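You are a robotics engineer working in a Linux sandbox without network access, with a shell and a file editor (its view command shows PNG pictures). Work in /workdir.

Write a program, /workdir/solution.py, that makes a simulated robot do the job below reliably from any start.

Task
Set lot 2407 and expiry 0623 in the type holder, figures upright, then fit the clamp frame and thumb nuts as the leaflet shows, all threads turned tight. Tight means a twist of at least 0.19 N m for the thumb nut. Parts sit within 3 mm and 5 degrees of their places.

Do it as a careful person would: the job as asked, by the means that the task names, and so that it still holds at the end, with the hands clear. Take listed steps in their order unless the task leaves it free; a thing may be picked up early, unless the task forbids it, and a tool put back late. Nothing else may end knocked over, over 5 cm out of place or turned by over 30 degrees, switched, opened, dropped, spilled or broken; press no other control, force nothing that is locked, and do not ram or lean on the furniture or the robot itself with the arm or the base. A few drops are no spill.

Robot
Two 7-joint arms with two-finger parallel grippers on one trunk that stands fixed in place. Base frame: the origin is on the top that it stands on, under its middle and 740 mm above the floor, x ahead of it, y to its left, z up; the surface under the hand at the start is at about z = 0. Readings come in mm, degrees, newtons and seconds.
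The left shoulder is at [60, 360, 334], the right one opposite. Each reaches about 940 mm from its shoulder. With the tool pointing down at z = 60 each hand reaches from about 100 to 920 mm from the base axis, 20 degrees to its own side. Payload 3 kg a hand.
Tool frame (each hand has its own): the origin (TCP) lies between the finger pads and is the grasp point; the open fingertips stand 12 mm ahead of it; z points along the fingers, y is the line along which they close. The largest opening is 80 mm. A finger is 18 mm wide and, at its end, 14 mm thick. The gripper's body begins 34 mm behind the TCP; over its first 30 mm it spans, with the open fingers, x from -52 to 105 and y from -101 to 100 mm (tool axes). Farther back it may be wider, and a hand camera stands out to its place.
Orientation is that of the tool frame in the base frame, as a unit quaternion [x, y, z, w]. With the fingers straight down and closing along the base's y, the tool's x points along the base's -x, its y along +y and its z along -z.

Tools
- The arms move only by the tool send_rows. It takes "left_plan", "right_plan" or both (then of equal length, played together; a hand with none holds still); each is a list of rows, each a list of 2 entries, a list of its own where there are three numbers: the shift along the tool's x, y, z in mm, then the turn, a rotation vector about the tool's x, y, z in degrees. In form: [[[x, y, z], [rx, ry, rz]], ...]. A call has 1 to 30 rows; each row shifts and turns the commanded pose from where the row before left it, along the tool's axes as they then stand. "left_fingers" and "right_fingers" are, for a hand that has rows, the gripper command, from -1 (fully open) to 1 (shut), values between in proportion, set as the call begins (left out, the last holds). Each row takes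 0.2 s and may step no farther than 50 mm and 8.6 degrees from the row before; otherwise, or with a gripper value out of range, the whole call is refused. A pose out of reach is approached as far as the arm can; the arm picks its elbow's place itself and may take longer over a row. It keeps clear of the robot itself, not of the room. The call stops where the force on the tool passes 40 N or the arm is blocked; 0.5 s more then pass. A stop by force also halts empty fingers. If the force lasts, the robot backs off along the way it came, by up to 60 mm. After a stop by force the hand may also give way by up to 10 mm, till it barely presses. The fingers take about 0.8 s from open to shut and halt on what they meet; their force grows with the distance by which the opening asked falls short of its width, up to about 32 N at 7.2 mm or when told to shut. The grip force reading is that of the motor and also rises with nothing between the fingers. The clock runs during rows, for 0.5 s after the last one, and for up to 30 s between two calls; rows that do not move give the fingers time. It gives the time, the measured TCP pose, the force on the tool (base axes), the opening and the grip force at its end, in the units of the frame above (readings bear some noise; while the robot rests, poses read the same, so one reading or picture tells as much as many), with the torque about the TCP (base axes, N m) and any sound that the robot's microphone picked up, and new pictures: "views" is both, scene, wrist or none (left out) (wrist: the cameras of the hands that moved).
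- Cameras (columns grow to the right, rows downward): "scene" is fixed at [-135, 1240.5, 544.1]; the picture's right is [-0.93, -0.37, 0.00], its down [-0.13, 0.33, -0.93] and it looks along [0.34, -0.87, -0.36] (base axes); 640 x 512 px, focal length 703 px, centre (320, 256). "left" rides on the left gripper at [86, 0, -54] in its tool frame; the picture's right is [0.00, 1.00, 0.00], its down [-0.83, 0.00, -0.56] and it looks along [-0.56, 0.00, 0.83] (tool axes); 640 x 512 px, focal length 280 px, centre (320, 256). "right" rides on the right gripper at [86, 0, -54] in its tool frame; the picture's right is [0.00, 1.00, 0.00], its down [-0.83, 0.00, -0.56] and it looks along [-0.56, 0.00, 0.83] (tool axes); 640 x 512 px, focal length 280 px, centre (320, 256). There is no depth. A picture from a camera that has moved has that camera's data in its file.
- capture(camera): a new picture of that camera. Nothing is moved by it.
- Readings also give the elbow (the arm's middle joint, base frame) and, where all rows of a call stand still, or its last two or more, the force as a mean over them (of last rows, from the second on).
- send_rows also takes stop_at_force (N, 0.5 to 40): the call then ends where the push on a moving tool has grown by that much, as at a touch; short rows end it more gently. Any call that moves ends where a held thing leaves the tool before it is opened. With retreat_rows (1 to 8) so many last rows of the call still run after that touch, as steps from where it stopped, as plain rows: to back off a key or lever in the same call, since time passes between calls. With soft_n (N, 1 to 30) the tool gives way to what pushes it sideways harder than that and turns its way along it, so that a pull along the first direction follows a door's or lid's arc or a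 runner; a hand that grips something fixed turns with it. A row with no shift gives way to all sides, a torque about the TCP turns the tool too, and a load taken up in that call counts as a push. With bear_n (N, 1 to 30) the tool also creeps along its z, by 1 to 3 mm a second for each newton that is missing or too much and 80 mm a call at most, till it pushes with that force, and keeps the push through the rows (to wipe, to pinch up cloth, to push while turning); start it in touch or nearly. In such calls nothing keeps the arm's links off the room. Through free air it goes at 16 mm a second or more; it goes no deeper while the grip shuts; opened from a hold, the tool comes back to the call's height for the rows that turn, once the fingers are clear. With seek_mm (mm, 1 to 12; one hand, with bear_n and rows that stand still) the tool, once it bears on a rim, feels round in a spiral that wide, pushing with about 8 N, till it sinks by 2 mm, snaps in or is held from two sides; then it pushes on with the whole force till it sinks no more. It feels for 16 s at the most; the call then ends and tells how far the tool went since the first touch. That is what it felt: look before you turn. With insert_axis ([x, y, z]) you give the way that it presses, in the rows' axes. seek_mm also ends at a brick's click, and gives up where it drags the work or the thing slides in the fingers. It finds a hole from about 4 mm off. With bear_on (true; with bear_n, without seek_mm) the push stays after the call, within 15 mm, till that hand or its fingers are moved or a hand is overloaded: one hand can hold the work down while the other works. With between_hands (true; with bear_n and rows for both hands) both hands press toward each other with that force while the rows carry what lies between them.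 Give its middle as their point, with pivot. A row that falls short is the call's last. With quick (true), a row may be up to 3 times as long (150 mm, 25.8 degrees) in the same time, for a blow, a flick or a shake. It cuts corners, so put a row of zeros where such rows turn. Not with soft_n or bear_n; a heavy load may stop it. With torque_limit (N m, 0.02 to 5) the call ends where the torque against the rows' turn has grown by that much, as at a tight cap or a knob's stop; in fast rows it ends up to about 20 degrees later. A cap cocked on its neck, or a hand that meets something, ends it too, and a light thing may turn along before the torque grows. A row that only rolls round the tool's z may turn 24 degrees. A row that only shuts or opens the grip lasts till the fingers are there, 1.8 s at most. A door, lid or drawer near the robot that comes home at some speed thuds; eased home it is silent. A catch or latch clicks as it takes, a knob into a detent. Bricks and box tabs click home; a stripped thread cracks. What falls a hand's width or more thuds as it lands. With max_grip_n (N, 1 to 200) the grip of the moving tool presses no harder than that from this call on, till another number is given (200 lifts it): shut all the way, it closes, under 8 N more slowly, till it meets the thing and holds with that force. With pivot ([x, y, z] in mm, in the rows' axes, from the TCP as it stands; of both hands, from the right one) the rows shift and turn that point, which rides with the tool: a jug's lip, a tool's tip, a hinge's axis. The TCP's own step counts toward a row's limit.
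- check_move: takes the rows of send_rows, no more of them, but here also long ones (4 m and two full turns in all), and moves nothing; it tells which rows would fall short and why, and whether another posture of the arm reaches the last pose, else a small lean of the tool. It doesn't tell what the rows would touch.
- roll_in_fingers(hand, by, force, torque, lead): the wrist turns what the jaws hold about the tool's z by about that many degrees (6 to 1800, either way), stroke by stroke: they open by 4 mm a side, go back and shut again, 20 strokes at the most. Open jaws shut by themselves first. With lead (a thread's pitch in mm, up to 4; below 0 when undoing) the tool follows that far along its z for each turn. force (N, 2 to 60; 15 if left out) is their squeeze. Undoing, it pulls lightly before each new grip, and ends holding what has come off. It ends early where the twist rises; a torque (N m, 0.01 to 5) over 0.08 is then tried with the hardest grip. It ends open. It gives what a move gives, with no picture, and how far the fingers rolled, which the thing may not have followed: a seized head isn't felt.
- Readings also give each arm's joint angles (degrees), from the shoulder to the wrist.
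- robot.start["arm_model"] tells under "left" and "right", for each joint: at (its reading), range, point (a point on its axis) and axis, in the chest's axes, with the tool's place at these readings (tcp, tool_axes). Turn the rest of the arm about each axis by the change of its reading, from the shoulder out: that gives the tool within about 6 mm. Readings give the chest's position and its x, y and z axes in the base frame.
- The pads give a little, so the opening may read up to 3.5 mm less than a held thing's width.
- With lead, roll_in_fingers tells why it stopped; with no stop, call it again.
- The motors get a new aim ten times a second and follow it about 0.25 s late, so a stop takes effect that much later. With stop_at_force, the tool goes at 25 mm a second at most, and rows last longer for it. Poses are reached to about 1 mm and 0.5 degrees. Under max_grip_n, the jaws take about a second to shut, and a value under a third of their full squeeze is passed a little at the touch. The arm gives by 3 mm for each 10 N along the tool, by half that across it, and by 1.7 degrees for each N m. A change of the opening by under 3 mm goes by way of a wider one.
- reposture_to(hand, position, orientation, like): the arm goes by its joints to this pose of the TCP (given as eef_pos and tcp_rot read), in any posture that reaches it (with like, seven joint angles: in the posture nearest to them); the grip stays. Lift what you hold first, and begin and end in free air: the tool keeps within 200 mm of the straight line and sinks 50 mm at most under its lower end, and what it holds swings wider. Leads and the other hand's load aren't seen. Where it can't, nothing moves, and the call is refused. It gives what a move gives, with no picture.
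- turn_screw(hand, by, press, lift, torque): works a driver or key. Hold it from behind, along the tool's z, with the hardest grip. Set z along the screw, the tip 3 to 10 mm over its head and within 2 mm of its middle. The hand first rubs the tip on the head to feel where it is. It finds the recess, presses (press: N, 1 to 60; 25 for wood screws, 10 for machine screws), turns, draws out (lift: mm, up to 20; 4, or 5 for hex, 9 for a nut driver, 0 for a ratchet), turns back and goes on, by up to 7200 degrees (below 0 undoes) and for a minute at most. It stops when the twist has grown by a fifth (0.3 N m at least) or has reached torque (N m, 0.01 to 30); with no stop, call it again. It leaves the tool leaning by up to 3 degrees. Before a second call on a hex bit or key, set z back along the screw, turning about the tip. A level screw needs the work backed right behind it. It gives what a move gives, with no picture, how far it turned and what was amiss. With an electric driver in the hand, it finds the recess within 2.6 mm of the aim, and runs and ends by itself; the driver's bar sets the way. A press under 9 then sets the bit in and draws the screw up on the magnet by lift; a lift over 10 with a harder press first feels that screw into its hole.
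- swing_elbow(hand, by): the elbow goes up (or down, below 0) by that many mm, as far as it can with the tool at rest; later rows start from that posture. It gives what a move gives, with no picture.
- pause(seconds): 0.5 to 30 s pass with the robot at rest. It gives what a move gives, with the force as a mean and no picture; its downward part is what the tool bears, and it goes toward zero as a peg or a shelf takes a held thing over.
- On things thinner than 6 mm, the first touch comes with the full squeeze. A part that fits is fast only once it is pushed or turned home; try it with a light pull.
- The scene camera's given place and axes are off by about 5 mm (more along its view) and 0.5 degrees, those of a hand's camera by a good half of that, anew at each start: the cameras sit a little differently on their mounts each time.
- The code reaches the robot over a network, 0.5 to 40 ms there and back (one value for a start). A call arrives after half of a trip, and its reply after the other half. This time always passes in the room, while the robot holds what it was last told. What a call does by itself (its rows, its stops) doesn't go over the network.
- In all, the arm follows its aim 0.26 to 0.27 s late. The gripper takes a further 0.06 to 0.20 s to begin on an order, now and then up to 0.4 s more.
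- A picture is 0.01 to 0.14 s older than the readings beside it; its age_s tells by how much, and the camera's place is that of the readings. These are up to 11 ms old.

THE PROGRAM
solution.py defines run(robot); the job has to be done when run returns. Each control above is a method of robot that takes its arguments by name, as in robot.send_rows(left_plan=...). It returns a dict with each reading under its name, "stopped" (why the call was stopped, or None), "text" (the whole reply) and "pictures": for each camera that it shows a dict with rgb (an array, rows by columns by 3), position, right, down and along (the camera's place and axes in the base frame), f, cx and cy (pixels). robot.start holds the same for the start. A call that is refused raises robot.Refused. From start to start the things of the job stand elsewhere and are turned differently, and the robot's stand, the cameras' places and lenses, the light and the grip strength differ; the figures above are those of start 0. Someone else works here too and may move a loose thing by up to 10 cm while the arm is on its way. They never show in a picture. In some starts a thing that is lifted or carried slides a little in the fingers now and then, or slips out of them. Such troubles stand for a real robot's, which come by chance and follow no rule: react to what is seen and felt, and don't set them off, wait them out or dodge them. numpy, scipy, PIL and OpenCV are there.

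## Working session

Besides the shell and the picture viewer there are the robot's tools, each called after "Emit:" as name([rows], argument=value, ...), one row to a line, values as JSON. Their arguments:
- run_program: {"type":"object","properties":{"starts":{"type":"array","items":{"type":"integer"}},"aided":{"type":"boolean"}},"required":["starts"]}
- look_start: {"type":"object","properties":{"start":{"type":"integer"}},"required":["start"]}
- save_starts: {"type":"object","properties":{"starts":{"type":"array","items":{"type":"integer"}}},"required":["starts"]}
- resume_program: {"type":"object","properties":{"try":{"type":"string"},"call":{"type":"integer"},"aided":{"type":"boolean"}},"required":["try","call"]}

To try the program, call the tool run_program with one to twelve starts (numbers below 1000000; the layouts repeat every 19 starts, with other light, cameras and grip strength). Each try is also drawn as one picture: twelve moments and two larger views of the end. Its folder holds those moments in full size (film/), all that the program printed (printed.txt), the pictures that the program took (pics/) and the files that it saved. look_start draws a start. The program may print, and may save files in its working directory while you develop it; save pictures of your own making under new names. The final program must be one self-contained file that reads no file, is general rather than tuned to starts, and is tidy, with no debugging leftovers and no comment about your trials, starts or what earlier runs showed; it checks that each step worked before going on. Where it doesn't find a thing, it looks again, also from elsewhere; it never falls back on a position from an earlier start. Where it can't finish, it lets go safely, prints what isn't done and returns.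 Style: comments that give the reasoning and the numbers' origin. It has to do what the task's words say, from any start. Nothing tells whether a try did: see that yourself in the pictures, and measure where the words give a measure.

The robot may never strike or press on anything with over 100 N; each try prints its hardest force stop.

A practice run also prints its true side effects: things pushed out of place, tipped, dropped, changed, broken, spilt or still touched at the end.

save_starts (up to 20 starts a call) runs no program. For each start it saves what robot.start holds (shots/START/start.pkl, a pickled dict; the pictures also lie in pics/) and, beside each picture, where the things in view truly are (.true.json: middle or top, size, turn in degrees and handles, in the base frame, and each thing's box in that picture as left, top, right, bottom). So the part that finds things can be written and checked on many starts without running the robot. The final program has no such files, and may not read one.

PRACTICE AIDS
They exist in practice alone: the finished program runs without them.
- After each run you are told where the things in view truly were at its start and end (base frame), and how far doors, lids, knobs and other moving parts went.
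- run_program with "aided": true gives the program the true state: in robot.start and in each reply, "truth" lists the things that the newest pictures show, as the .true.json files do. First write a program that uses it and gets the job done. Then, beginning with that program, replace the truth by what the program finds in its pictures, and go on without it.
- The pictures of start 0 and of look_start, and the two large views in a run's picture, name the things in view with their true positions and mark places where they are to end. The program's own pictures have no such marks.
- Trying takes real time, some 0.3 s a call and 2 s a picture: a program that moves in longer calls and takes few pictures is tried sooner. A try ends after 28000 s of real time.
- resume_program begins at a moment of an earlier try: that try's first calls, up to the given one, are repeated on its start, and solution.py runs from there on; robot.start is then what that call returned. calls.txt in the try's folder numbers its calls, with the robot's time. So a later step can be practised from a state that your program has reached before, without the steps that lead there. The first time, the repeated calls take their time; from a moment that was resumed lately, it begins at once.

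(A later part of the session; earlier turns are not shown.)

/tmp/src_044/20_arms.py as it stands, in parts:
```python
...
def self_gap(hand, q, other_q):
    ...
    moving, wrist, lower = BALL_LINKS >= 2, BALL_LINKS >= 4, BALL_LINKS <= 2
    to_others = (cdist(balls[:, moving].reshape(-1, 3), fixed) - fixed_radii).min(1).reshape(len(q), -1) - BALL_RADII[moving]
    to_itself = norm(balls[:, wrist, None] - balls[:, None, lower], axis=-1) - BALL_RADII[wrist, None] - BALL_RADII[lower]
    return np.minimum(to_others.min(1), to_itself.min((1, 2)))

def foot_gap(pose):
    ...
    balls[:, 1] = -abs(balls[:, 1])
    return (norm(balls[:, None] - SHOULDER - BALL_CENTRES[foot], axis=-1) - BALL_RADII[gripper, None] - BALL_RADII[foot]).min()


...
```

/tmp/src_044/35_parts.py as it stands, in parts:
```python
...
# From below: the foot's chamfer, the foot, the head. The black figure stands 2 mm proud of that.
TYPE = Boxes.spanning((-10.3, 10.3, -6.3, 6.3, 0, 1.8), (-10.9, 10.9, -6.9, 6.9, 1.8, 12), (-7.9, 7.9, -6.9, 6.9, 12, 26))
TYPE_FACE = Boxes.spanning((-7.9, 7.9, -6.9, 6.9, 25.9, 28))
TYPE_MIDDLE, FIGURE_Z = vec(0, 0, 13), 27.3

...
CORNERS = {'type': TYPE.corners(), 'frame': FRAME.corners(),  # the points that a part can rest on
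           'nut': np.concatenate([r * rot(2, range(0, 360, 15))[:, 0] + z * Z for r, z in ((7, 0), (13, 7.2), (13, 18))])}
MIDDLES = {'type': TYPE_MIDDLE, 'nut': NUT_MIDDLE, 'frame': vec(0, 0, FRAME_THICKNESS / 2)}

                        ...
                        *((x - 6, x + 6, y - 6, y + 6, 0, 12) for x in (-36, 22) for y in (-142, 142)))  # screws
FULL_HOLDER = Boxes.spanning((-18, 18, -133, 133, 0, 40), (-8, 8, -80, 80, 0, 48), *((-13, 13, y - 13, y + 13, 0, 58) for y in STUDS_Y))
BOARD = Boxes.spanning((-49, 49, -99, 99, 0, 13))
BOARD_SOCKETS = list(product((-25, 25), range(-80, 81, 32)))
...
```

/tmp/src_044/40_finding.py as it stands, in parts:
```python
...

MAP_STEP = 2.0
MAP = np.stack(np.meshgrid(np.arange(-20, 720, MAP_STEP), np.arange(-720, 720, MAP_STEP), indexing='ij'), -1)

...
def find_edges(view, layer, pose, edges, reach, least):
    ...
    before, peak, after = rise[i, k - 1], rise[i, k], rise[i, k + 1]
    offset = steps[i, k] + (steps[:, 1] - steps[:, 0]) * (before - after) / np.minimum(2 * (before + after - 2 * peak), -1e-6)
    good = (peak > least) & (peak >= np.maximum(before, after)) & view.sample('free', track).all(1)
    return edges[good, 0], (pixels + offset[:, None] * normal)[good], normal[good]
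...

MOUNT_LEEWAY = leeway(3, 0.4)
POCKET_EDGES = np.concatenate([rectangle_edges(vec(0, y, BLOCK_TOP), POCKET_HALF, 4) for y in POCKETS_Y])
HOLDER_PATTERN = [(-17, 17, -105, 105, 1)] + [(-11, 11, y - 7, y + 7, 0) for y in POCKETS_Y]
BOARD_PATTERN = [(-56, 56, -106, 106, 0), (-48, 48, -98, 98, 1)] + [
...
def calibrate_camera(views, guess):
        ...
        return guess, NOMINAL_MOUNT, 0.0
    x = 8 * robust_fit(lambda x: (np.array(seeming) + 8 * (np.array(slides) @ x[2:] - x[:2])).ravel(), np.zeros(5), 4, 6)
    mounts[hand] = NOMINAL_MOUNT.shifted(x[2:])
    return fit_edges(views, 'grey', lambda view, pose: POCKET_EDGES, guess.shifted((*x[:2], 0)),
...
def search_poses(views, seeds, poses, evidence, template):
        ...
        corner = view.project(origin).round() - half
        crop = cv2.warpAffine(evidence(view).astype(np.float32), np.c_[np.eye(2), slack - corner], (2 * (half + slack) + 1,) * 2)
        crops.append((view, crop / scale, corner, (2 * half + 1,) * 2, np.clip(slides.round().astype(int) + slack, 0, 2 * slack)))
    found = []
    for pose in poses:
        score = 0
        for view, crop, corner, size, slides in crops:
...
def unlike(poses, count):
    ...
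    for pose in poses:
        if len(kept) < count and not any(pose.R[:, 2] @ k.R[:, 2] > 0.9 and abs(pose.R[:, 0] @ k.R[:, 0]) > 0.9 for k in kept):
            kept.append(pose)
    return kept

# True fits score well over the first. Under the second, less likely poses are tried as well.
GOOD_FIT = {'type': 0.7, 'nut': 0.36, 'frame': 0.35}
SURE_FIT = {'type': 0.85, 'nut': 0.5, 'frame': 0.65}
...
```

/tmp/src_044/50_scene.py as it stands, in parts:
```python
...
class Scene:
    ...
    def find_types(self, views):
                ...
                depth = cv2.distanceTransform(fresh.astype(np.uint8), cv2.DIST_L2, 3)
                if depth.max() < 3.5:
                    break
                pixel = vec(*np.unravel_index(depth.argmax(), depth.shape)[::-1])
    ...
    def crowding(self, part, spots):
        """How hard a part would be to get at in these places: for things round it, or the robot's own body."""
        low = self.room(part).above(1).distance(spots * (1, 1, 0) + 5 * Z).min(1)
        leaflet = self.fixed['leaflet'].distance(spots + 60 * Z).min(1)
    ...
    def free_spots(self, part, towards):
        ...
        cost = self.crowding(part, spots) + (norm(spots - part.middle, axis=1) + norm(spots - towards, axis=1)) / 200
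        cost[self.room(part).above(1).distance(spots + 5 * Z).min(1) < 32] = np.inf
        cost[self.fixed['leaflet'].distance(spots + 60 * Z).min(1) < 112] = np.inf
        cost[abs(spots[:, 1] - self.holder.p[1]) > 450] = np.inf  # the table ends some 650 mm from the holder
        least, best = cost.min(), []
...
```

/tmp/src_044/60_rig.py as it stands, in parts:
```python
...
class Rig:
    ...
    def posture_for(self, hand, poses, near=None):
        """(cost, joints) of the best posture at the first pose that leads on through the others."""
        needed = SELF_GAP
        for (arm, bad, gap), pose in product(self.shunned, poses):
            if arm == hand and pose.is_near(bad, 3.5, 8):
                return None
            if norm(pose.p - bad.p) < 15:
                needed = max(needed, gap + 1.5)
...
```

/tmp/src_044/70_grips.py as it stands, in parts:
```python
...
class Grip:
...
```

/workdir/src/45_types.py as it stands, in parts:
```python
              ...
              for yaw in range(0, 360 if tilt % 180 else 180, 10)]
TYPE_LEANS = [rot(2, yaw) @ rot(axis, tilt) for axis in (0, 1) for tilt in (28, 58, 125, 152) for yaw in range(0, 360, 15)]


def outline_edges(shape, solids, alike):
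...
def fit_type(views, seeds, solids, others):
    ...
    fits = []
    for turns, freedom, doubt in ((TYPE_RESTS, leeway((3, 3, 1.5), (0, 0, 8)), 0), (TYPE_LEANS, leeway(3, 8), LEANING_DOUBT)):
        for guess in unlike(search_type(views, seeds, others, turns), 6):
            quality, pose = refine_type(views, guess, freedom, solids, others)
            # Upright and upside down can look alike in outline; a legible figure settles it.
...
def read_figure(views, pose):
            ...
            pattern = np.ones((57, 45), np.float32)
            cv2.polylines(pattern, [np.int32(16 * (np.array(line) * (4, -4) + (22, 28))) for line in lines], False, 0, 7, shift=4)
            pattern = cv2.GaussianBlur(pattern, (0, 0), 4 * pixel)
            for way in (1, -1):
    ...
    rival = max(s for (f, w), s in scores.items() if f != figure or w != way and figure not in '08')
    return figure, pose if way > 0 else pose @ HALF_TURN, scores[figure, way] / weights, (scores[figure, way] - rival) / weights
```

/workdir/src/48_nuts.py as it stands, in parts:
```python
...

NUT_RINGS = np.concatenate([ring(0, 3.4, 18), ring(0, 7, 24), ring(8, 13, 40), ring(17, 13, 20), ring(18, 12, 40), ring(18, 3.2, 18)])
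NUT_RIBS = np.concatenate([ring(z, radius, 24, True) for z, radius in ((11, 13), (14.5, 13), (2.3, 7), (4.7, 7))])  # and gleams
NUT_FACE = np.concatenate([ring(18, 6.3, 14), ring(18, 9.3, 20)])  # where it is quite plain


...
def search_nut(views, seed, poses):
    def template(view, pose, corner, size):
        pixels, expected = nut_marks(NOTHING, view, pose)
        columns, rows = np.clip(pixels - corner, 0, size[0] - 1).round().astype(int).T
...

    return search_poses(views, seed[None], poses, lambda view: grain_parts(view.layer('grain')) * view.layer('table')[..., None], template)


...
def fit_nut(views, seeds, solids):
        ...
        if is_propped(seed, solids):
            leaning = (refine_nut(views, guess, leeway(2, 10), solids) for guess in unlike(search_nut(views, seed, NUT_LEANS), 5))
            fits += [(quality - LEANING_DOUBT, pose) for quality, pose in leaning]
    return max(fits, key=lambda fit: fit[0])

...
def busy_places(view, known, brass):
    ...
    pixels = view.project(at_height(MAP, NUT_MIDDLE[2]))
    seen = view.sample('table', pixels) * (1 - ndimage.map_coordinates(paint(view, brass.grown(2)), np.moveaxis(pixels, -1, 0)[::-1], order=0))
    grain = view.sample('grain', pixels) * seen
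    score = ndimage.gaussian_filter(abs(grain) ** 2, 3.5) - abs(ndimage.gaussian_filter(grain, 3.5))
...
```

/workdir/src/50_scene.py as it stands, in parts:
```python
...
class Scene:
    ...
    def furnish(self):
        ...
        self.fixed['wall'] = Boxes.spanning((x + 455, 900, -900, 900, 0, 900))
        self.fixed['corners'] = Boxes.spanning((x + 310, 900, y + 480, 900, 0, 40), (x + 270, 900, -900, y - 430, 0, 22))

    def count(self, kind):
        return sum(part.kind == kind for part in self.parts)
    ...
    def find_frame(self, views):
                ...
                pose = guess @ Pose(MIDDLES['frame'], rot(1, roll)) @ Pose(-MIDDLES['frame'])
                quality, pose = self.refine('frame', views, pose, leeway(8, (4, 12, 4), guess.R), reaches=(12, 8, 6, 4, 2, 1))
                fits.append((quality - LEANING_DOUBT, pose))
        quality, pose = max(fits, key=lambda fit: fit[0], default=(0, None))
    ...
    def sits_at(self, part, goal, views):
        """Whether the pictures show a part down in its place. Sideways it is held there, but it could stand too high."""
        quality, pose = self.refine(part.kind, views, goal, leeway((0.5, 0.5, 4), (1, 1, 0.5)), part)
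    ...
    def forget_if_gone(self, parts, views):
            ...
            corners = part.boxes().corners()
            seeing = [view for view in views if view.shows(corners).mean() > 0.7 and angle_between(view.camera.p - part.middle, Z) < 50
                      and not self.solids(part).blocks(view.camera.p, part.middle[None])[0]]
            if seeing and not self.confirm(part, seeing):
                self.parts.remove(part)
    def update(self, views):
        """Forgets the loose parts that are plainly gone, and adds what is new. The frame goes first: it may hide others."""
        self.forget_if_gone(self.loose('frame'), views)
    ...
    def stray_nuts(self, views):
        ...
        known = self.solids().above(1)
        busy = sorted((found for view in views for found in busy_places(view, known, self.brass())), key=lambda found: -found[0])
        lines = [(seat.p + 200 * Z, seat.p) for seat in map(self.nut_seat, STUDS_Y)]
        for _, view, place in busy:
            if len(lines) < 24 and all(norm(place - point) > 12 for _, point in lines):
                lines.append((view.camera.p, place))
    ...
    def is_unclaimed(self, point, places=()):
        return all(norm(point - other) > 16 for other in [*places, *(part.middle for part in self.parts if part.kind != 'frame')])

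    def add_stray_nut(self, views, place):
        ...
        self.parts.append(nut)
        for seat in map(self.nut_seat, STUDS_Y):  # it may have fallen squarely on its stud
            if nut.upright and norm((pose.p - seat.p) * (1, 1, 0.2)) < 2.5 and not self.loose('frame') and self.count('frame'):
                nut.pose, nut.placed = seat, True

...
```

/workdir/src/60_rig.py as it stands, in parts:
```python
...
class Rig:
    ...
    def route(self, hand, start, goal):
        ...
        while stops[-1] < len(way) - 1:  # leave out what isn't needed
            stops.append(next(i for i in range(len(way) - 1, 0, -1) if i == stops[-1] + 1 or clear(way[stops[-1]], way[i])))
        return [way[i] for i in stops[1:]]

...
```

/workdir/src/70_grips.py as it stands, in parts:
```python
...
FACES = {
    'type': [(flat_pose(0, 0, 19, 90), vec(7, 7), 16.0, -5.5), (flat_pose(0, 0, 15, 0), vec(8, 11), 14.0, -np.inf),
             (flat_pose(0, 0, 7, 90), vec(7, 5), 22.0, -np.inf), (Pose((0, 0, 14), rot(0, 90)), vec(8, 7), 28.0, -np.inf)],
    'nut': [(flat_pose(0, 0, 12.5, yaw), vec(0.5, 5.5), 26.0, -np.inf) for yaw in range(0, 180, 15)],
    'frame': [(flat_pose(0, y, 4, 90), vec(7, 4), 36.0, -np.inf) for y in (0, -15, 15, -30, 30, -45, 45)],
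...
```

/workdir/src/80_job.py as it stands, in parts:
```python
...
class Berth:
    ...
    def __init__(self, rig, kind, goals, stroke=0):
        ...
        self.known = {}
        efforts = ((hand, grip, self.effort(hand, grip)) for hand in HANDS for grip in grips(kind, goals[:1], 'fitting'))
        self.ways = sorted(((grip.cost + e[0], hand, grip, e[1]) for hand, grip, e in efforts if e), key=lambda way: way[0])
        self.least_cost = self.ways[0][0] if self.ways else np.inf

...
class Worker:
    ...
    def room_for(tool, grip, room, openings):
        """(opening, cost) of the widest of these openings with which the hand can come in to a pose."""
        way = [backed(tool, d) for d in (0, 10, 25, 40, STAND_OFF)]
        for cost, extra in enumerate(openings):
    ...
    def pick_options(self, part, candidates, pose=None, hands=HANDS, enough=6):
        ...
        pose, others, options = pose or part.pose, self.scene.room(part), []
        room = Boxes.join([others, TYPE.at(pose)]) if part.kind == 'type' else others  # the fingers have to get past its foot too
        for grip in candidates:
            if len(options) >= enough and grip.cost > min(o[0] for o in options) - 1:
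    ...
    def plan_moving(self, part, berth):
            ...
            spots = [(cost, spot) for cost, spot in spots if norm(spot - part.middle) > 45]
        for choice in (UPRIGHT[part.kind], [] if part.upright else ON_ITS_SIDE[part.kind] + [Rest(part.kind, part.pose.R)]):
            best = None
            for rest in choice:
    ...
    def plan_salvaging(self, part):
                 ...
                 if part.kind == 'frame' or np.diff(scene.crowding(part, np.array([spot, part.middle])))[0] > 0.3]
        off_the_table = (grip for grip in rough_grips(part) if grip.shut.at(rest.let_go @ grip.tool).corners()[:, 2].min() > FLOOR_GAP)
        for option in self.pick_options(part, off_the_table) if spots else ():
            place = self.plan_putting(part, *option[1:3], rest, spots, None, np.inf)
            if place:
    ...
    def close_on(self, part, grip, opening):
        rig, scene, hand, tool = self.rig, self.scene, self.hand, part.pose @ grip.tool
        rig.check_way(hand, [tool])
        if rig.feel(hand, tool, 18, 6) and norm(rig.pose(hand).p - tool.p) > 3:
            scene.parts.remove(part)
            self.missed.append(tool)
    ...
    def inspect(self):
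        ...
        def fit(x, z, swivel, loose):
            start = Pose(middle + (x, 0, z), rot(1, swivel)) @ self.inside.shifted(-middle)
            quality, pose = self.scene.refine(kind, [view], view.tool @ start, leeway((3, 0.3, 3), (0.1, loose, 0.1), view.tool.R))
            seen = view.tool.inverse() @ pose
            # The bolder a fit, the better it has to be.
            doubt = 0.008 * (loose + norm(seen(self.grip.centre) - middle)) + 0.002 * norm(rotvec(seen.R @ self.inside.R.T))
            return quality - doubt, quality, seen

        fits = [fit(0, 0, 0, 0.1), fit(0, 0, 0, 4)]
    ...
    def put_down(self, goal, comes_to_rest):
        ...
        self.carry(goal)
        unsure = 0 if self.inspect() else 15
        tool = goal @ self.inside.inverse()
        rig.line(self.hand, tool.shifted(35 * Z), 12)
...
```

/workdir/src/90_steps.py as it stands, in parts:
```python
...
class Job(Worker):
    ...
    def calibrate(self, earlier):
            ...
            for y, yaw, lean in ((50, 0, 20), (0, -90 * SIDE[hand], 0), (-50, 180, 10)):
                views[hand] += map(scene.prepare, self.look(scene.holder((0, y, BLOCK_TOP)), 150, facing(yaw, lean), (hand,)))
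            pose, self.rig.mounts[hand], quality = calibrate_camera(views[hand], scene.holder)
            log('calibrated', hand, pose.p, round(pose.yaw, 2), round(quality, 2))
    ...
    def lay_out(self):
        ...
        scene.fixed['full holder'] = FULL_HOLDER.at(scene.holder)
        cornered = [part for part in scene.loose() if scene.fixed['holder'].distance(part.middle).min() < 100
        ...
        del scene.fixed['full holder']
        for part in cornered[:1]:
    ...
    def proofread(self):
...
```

```bash
cd /workdir && python - <<'E'
import sys; sys.path.insert(0,'dev')
from ed import edit
edit('20_arms.py',
("""    to_others = (cdist(balls[:, moving].reshape(-1, 3), fixed) - fixed_radii).min(1).reshape(len(q), -1) - BALL_RADII[moving]
    to_itself = norm(balls[:, wrist, None] - balls[:, None, lower], axis=-1) - BALL_RADII[wrist, None] - BALL_RADII[lower]
""","""    nearest = (cdist(balls[:, moving].reshape(-1, 3), fixed) - fixed_radii).min(1)
    to_others = nearest.reshape(len(q), -1) - BALL_RADII[moving]
    apart = norm(balls[:, wrist, None] - balls[:, None, lower], axis=-1)
    to_itself = apart - BALL_RADII[wrist, None] - BALL_RADII[lower]
"""),
("""    return (norm(balls[:, None] - SHOULDER - BALL_CENTRES[foot], axis=-1) - BALL_RADII[gripper, None] - BALL_RADII[foot]).min()
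""","""    apart = norm(balls[:, None] - SHOULDER - BALL_CENTRES[foot], axis=-1)
    return (apart - BALL_RADII[gripper, None] - BALL_RADII[foot]).min()
"""))
edit('35_parts.py',
("""TYPE = Boxes.spanning((-10.3, 10.3, -6.3, 6.3, 0, 1.8), (-10.9, 10.9, -6.9, 6.9, 1.8, 12), (-7.9, 7.9, -6.9, 6.9, 12, 26))
""","""TYPE = Boxes.spanning((-10.3, 10.3, -6.3, 6.3, 0, 1.8), (-10.9, 10.9, -6.9, 6.9, 1.8, 12),
                      (-7.9, 7.9, -6.9, 6.9, 12, 26))
"""),
("""           'nut': np.concatenate([r * rot(2, range(0, 360, 15))[:, 0] + z * Z for r, z in ((7, 0), (13, 7.2), (13, 18))])}
""","""           'nut': np.concatenate([radius * rot(2, range(0, 360, 15))[:, 0] + z * Z
                                  for radius, z in ((7, 0), (13, 7.2), (13, 18))])}
"""),
("""FULL_HOLDER = Boxes.spanning((-18, 18, -133, 133, 0, 40), (-8, 8, -80, 80, 0, 48), *((-13, 13, y - 13, y + 13, 0, 58) for y in STUDS_Y))
""","""FULL_HOLDER = Boxes.spanning((-18, 18, -133, 133, 0, 40), (-8, 8, -80, 80, 0, 48),  # with frame, types and nuts
                             *((-13, 13, y - 13, y + 13, 0, 58) for y in STUDS_Y))
"""))
edit('40_finding.py',
("""    offset = steps[i, k] + (steps[:, 1] - steps[:, 0]) * (before - after) / np.minimum(2 * (before + after - 2 * peak), -1e-6)
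""","""    vertex = (before - after) / np.minimum(2 * (before + after - 2 * peak), -1e-6)  # of a parabola through them
    offset = steps[i, k] + (steps[:, 1] - steps[:, 0]) * vertex
"""),
("""    x = 8 * robust_fit(lambda x: (np.array(seeming) + 8 * (np.array(slides) @ x[2:] - x[:2])).ravel(), np.zeros(5), 4, 6)
""","""    slides, seeming = np.array(slides), np.array(seeming)
    x = 8 * robust_fit(lambda x: (seeming + 8 * (slides @ x[2:] - x[:2])).ravel(), np.zeros(5), 4, 6)
"""),
("""        crop = cv2.warpAffine(evidence(view).astype(np.float32), np.c_[np.eye(2), slack - corner], (2 * (half + slack) + 1,) * 2)
        crops.append((view, crop / scale, corner, (2 * half + 1,) * 2, np.clip(slides.round().astype(int) + slack, 0, 2 * slack)))
""","""        crop = cv2.warpAffine(evidence(view).astype(np.float32), np.c_[np.eye(2), slack - corner],
                              (2 * (half + slack) + 1,) * 2)
        slides = np.clip(slides.round().astype(int) + slack, 0, 2 * slack)
        crops.append((view, crop / scale, corner, (2 * half + 1,) * 2, slides))
"""),
("""        if len(kept) < count and not any(pose.R[:, 2] @ k.R[:, 2] > 0.9 and abs(pose.R[:, 0] @ k.R[:, 0]) > 0.9 for k in kept):
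""","""        alike = (pose.R[:, 2] @ k.R[:, 2] > 0.9 and abs(pose.R[:, 0] @ k.R[:, 0]) > 0.9 for k in kept)
        if len(kept) < count and not any(alike):
"""))
edit('45_types.py',
("""TYPE_LEANS = [rot(2, yaw) @ rot(axis, tilt) for axis in (0, 1) for tilt in (28, 58, 125, 152) for yaw in range(0, 360, 15)]
""","""TYPE_LEANS = [rot(2, yaw) @ rot(axis, tilt) for axis in (0, 1) for tilt in (28, 58, 125, 152)
              for yaw in range(0, 360, 15)]
"""),
("""    for turns, freedom, doubt in ((TYPE_RESTS, leeway((3, 3, 1.5), (0, 0, 8)), 0), (TYPE_LEANS, leeway(3, 8), LEANING_DOUBT)):
""","""    for turns, freedom, doubt in ((TYPE_RESTS, leeway((3, 3, 1.5), (0, 0, 8)), 0),
                                  (TYPE_LEANS, leeway(3, 8), LEANING_DOUBT)):
"""),
("""            cv2.polylines(pattern, [np.int32(16 * (np.array(line) * (4, -4) + (22, 28))) for line in lines], False, 0, 7, shift=4)
""","""            strokes = [np.int32(16 * (np.array(line) * (4, -4) + (22, 28))) for line in lines]
            cv2.polylines(pattern, strokes, False, 0, 7, shift=4)
"""),
("""    return figure, pose if way > 0 else pose @ HALF_TURN, scores[figure, way] / weights, (scores[figure, way] - rival) / weights
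""","""    best = scores[figure, way]
    return figure, pose if way > 0 else pose @ HALF_TURN, best / weights, (best - rival) / weights
"""))
edit('48_nuts.py',
("""NUT_RINGS = np.concatenate([ring(0, 3.4, 18), ring(0, 7, 24), ring(8, 13, 40), ring(17, 13, 20), ring(18, 12, 40), ring(18, 3.2, 18)])
NUT_RIBS = np.concatenate([ring(z, radius, 24, True) for z, radius in ((11, 13), (14.5, 13), (2.3, 7), (4.7, 7))])  # and gleams
NUT_FACE = np.concatenate([ring(18, 6.3, 14), ring(18, 9.3, 20)])  # where it is quite plain
""","""# The round edges of bore, collar and knurl; the knurl's ribs and the gleams along the collar; the plain top.
NUT_RINGS = np.concatenate([ring(0, 3.4, 18), ring(0, 7, 24), ring(8, 13, 40),
                            ring(17, 13, 20), ring(18, 12, 40), ring(18, 3.2, 18)])
NUT_RIBS = np.concatenate([ring(z, radius, 24, True) for z, radius in ((11, 13), (14.5, 13), (2.3, 7), (4.7, 7))])
NUT_FACE = np.concatenate([ring(18, 6.3, 14), ring(18, 9.3, 20)])
"""),
("""    def template(view, pose, corner, size):
        pixels, expected""","""    def evidence(view):
        return grain_parts(view.layer('grain')) * view.layer('table')[..., None]

    def template(view, pose, corner, size):
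        pixels, expected"""),
("""    return search_poses(views, seed[None], poses, lambda view: grain_parts(view.layer('grain')) * view.layer('table')[..., None], template)
""","""    return search_poses(views, seed[None], poses, evidence, template)
"""),
("""            leaning = (refine_nut(views, guess, leeway(2, 10), solids) for guess in unlike(search_nut(views, seed, NUT_LEANS), 5))
            fits += [(quality - LEANING_DOUBT, pose) for quality, pose in leaning]
""","""            for guess in unlike(search_nut(views, seed, NUT_LEANS), 5):
                quality, pose = refine_nut(views, guess, leeway(2, 10), solids)
                fits.append((quality - LEANING_DOUBT, pose))
"""),
("""    seen = view.sample('table', pixels) * (1 - ndimage.map_coordinates(paint(view, brass.grown(2)), np.moveaxis(pixels, -1, 0)[::-1], order=0))
""","""    on_brass = ndimage.map_coordinates(paint(view, brass.grown(2)), np.moveaxis(pixels, -1, 0)[::-1], order=0)
    seen = view.sample('table', pixels) * (1 - on_brass)
"""))
edit('50_scene.py',
("""        self.fixed['corners'] = Boxes.spanning((x + 310, 900, y + 480, 900, 0, 40), (x + 270, 900, -900, y - 430, 0, 22))
""","""        self.fixed['corners'] = Boxes.spanning((x + 310, 900, y + 480, 900, 0, 40),
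                                               (x + 270, 900, -900, y - 430, 0, 22))
"""),
("""                quality, pose = self.refine('frame', views, pose, leeway(8, (4, 12, 4), guess.R), reaches=(12, 8, 6, 4, 2, 1))
""","""                freedom = leeway(8, (4, 12, 4), guess.R)
                quality, pose = self.refine('frame', views, pose, freedom, reaches=(12, 8, 6, 4, 2, 1))
"""),
("""Whether the pictures show a part down in its place. Sideways it is held there, but it could stand too high.""",
 """Whether the pictures show a part down in its place. Sideways it is held, but it could stand too high."""),
("""            seeing = [view for view in views if view.shows(corners).mean() > 0.7 and angle_between(view.camera.p - part.middle, Z) < 50
""","""            seeing = [view for view in views if view.shows(corners).mean() > 0.7
                      and angle_between(view.camera.p - part.middle, Z) < 50
"""),
("""Forgets the loose parts that are plainly gone, and adds what is new. The frame goes first: it may hide others.""",
 """Forgets loose parts that are plainly gone and adds new ones. The frame goes first: it may hide others."""),
("""        busy = sorted((found for view in views for found in busy_places(view, known, self.brass())), key=lambda found: -found[0])
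""","""        busy = [found for view in views for found in busy_places(view, known, self.brass())]
"""),
("""        for _, view, place in busy:
""","""        for _, view, place in sorted(busy, key=lambda found: -found[0]):
"""),
("""        return all(norm(point - other) > 16 for other in [*places, *(part.middle for part in self.parts if part.kind != 'frame')])
""","""        claimed = [*places, *(part.middle for part in self.parts if part.kind != 'frame')]
        return all(norm(point - other) > 16 for other in claimed)
"""),
("""        for seat in map(self.nut_seat, STUDS_Y):  # it may have fallen squarely on its stud
            if nut.upright and norm((pose.p - seat.p) * (1, 1, 0.2)) < 2.5 and not self.loose('frame') and self.count('frame'):
""","""        frame_is_on = self.count('frame') and not self.loose('frame')
        for seat in map(self.nut_seat, STUDS_Y):  # it may have fallen squarely on its stud
            if frame_is_on and nut.upright and norm((pose.p - seat.p) * (1, 1, 0.2)) < 2.5:
"""))
edit('60_rig.py',
("""            stops.append(next(i for i in range(len(way) - 1, 0, -1) if i == stops[-1] + 1 or clear(way[stops[-1]], way[i])))
""","""            here = stops[-1]
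            stops.append(next(i for i in range(len(way) - 1, 0, -1) if i == here + 1 or clear(way[here], way[i])))
"""))
edit('70_grips.py',
("""    'type': [(flat_pose(0, 0, 19, 90), vec(7, 7), 16.0, -5.5), (flat_pose(0, 0, 15, 0), vec(8, 11), 14.0, -np.inf),
             (flat_pose(0, 0, 7, 90), vec(7, 5), 22.0, -np.inf), (Pose((0, 0, 14), rot(0, 90)), vec(8, 7), 28.0, -np.inf)],
""","""    'type': [(flat_pose(0, 0, 19, 90), vec(7, 7), 16.0, -5.5),  # across the head
             (flat_pose(0, 0, 15, 0), vec(8, 11), 14.0, -np.inf),  # by the wide sides
             (flat_pose(0, 0, 7, 90), vec(7, 5), 22.0, -np.inf),  # across the foot
             (Pose((0, 0, 14), rot(0, 90)), vec(8, 7), 28.0, -np.inf)],  # from end to end
"""))
edit('80_job.py',
("""        efforts = ((hand, grip, self.effort(hand, grip)) for hand in HANDS for grip in grips(kind, goals[:1], 'fitting'))
        self.ways = sorted(((grip.cost + e[0], hand, grip, e[1]) for hand, grip, e in efforts if e), key=lambda way: way[0])
""","""        self.ways = []  # (cost, hand, grip, goal), best first
        for hand, grip in product(HANDS, grips(kind, goals[:1], 'fitting')):
            effort = self.effort(hand, grip)
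            if effort:
                self.ways.append((grip.cost + effort[0], hand, grip, effort[1]))
        self.ways.sort(key=lambda way: way[0])
"""),
("""        room = Boxes.join([others, TYPE.at(pose)]) if part.kind == 'type' else others  # the fingers have to get past its foot too
""","""        # The fingers have to get past a type's own foot too, which is wider than its head.
        room = Boxes.join([others, TYPE.at(pose)]) if part.kind == 'type' else others
"""),
("""        for choice in (UPRIGHT[part.kind], [] if part.upright else ON_ITS_SIDE[part.kind] + [Rest(part.kind, part.pose.R)]):
""","""        halfway = [] if part.upright else ON_ITS_SIDE[part.kind] + [Rest(part.kind, part.pose.R)]
        for choice in (UPRIGHT[part.kind], halfway):
"""),
("""        off_the_table = (grip for grip in rough_grips(part) if grip.shut.at(rest.let_go @ grip.tool).corners()[:, 2].min() > FLOOR_GAP)
""","""        off_the_table = (grip for grip in rough_grips(part)
                         if grip.shut.at(rest.let_go @ grip.tool).corners()[:, 2].min() > FLOOR_GAP)
"""),
("""            quality, pose = self.scene.refine(kind, [view], view.tool @ start, leeway((3, 0.3, 3), (0.1, loose, 0.1), view.tool.R))
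""","""            freedom = leeway((3, 0.3, 3), (0.1, loose, 0.1), view.tool.R)
            quality, pose = self.scene.refine(kind, [view], view.tool @ start, freedom)
"""),
("""            # The bolder a fit, the better it has to be.
            doubt = 0.008 * (loose + norm(seen(self.grip.centre) - middle)) + 0.002 * norm(rotvec(seen.R @ self.inside.R.T))
            return quality - doubt, quality, seen
""","""            slid, swivelled = norm(seen(self.grip.centre) - middle), norm(rotvec(seen.R @ self.inside.R.T))
            # The bolder a fit, the better it has to be.
            return quality - 0.008 * (loose + slid) - 0.002 * swivelled, quality, seen
"""))
edit('90_steps.py',
("""                views[hand] += map(scene.prepare, self.look(scene.holder((0, y, BLOCK_TOP)), 150, facing(yaw, lean), (hand,)))
""","""                target = scene.holder((0, y, BLOCK_TOP))
                views[hand] += map(scene.prepare, self.look(target, 150, facing(yaw, lean), (hand,)))
"""),
("""        cornered = [part for part in scene.loose() if scene.fixed['holder'].distance(part.middle).min() < 100
                    and not self.pick_options(part, grips(part.kind, [part.pose], 'moving'), enough=1) and part.outings < 3]
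""","""        cornered = [part for part in scene.loose()
                    if part.outings < 3 and scene.fixed['holder'].distance(part.middle).min() < 100
                    and not self.pick_options(part, grips(part.kind, [part.pose], 'moving'), enough=1)]
"""),
("""        views = [scene.prepare(view) for y in (45, -45) for view in self.look(scene.holder((0, y, 48)), 140, facing(0, 25))]
""","""        views = [scene.prepare(view) for y in (45, -45)  # over the middle of each group
                 for view in self.look(scene.holder((0, y, 48)), 140, facing(0, 25))]
"""),
("""            part.placed = (scene.sits_at(part, part.pose, views) and scene.read(part, views) and part.figure == CODE[slot]
""","""            part.placed = (scene.sits_at(part, part.pose, views) and scene.read(part, views)
                           and part.figure == CODE[slot]
"""))
E
./build.sh; awk 'length>120{print FNR": "$0}' solution.py; wc solution.py
```

```text
  2445  15551 122905 solution.py
```

```bash
cd /workdir && python - <<'E'
import sys; sys.path.insert(0,'dev')
from ed import edit
edit('40_finding.py',
("""MAP_STEP = 2.0
""","""# The table as far as the hands reach. The coarse matches need only bring an edge within a few millimetres.
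MAP_STEP = 2.0
"""),
("""MOUNT_LEEWAY = leeway(3, 0.4)
""","""MOUNT_LEEWAY = leeway(3, 0.4)  # the data sheet's tolerance for a hand camera
"""),
("""HOLDER_PATTERN = [""","""# Dark pockets in a bright block, grey sockets in a white board, the blue frame, the lower edge of the cream paper.
HOLDER_PATTERN = ["""),
("""# True fits score well over the first. Under the second, less likely poses are tried as well.
""","""# A right fit scores well over the first. Under the second, less likely poses are tried as well.
# A type is judged by its area; nut and frame by their edges, of which a good part is always too faint.
"""))
edit('50_scene.py',
("""        \"\"\"How hard a part would be to get at in these places: for things round it, or the robot's own body.\"\"\"
""","""        \"\"\"How hard a part would be to get at in these places.

        Open fingers need 65 mm round it and a leaning palm 150 mm from the leaflet. Nearer than
        x = 260 the hand is hemmed in by the robot's own body, beyond 400 by the leaflet's stand.
        \"\"\"
"""),
("""        cost[self.room(part).above(1).distance(spots + 5 * Z).min(1) < 32] = np.inf
        cost[self.fixed['leaflet'].distance(spots + 60 * Z).min(1) < 112] = np.inf
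""","""        cost[self.room(part).above(1).distance(spots + 5 * Z).min(1) < 32] = np.inf  # the part and a finger
        cost[self.fixed['leaflet'].distance(spots + 60 * Z).min(1) < 112] = np.inf  # half the palm
"""),
("""                if depth.max() < 3.5:
""","""                if depth.max() < 3.5:  # half a type's thickness, in pixels, from 560 mm away
"""))
edit('60_rig.py',
("""        \"\"\"(cost, joints) of the best posture at the first pose that leads on through the others.\"\"\"
""","""        \"\"\"(cost, joints) of the best posture at the first pose that leads on through the others.

        It is worked out backwards from the last pose. The poses lie close together, so a joint
        that changes by 35 degrees from one to the next means that the arm would have to flip.
        \"\"\"
"""))
edit('80_job.py',
("""        \"\"\"(opening, cost) of the widest of these openings with which the hand can come in to a pose.\"\"\"
""","""        \"\"\"(opening, cost) with which the hand can come in to a pose; `openings` are over the part's width.\"\"\"
"""),
("""        rig.check_way(hand, [tool])
        if rig.feel(""","""        rig.check_way(hand, [tool])
        # The last 18 mm, beside the part, go by touch; 6 N is well over the force reading's noise of 1 N.
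        if rig.feel("""),
("""        unsure = 0 if self.inspect() else 15
""","""        unsure = 0 if self.inspect() else 15  # unseen, it may hang lower by half its length
"""))
edit('90_steps.py',
("""            push = {'bear_n': 8, 'insert_axis': (-tool.R[2]).tolist()}  # straight down, in the tool's axes
""","""            # Straight down, in the tool's axes, and with far less than it takes to shift a part in the pads.
            push = {'bear_n': 8, 'insert_axis': (-tool.R[2]).tolist()}
"""),
("""            for radius in (2.5, 4.5):
""","""            for radius in (2.5, 4.5):  # the arm is good to 1 mm, which is more than the play
"""))
E
./build.sh; awk 'length>120{print FNR": "$0}' solution.py; grep -n -i "start \|trial\|earlier\|run " solution.py | grep "#\|\"\"\"" ; cp solution.py /tmp/final_v1.py
```

```text
465:THREAD_START = STUD_TOP - 1.5  # the stud's tip goes this far into a nut before the thread takes
1374:        """Equal rows that take the tool straight from start to goal."""
1509:        """Postures that lead from start to goal. Trees of clear sweeps grow from both ends till they meet."""
1563:        """From the start poses, which may be just over the leaflet: up and back, then park."""
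2441:        # Six turns bring it down on the frame; nine leave room for a late start of the thread.
```

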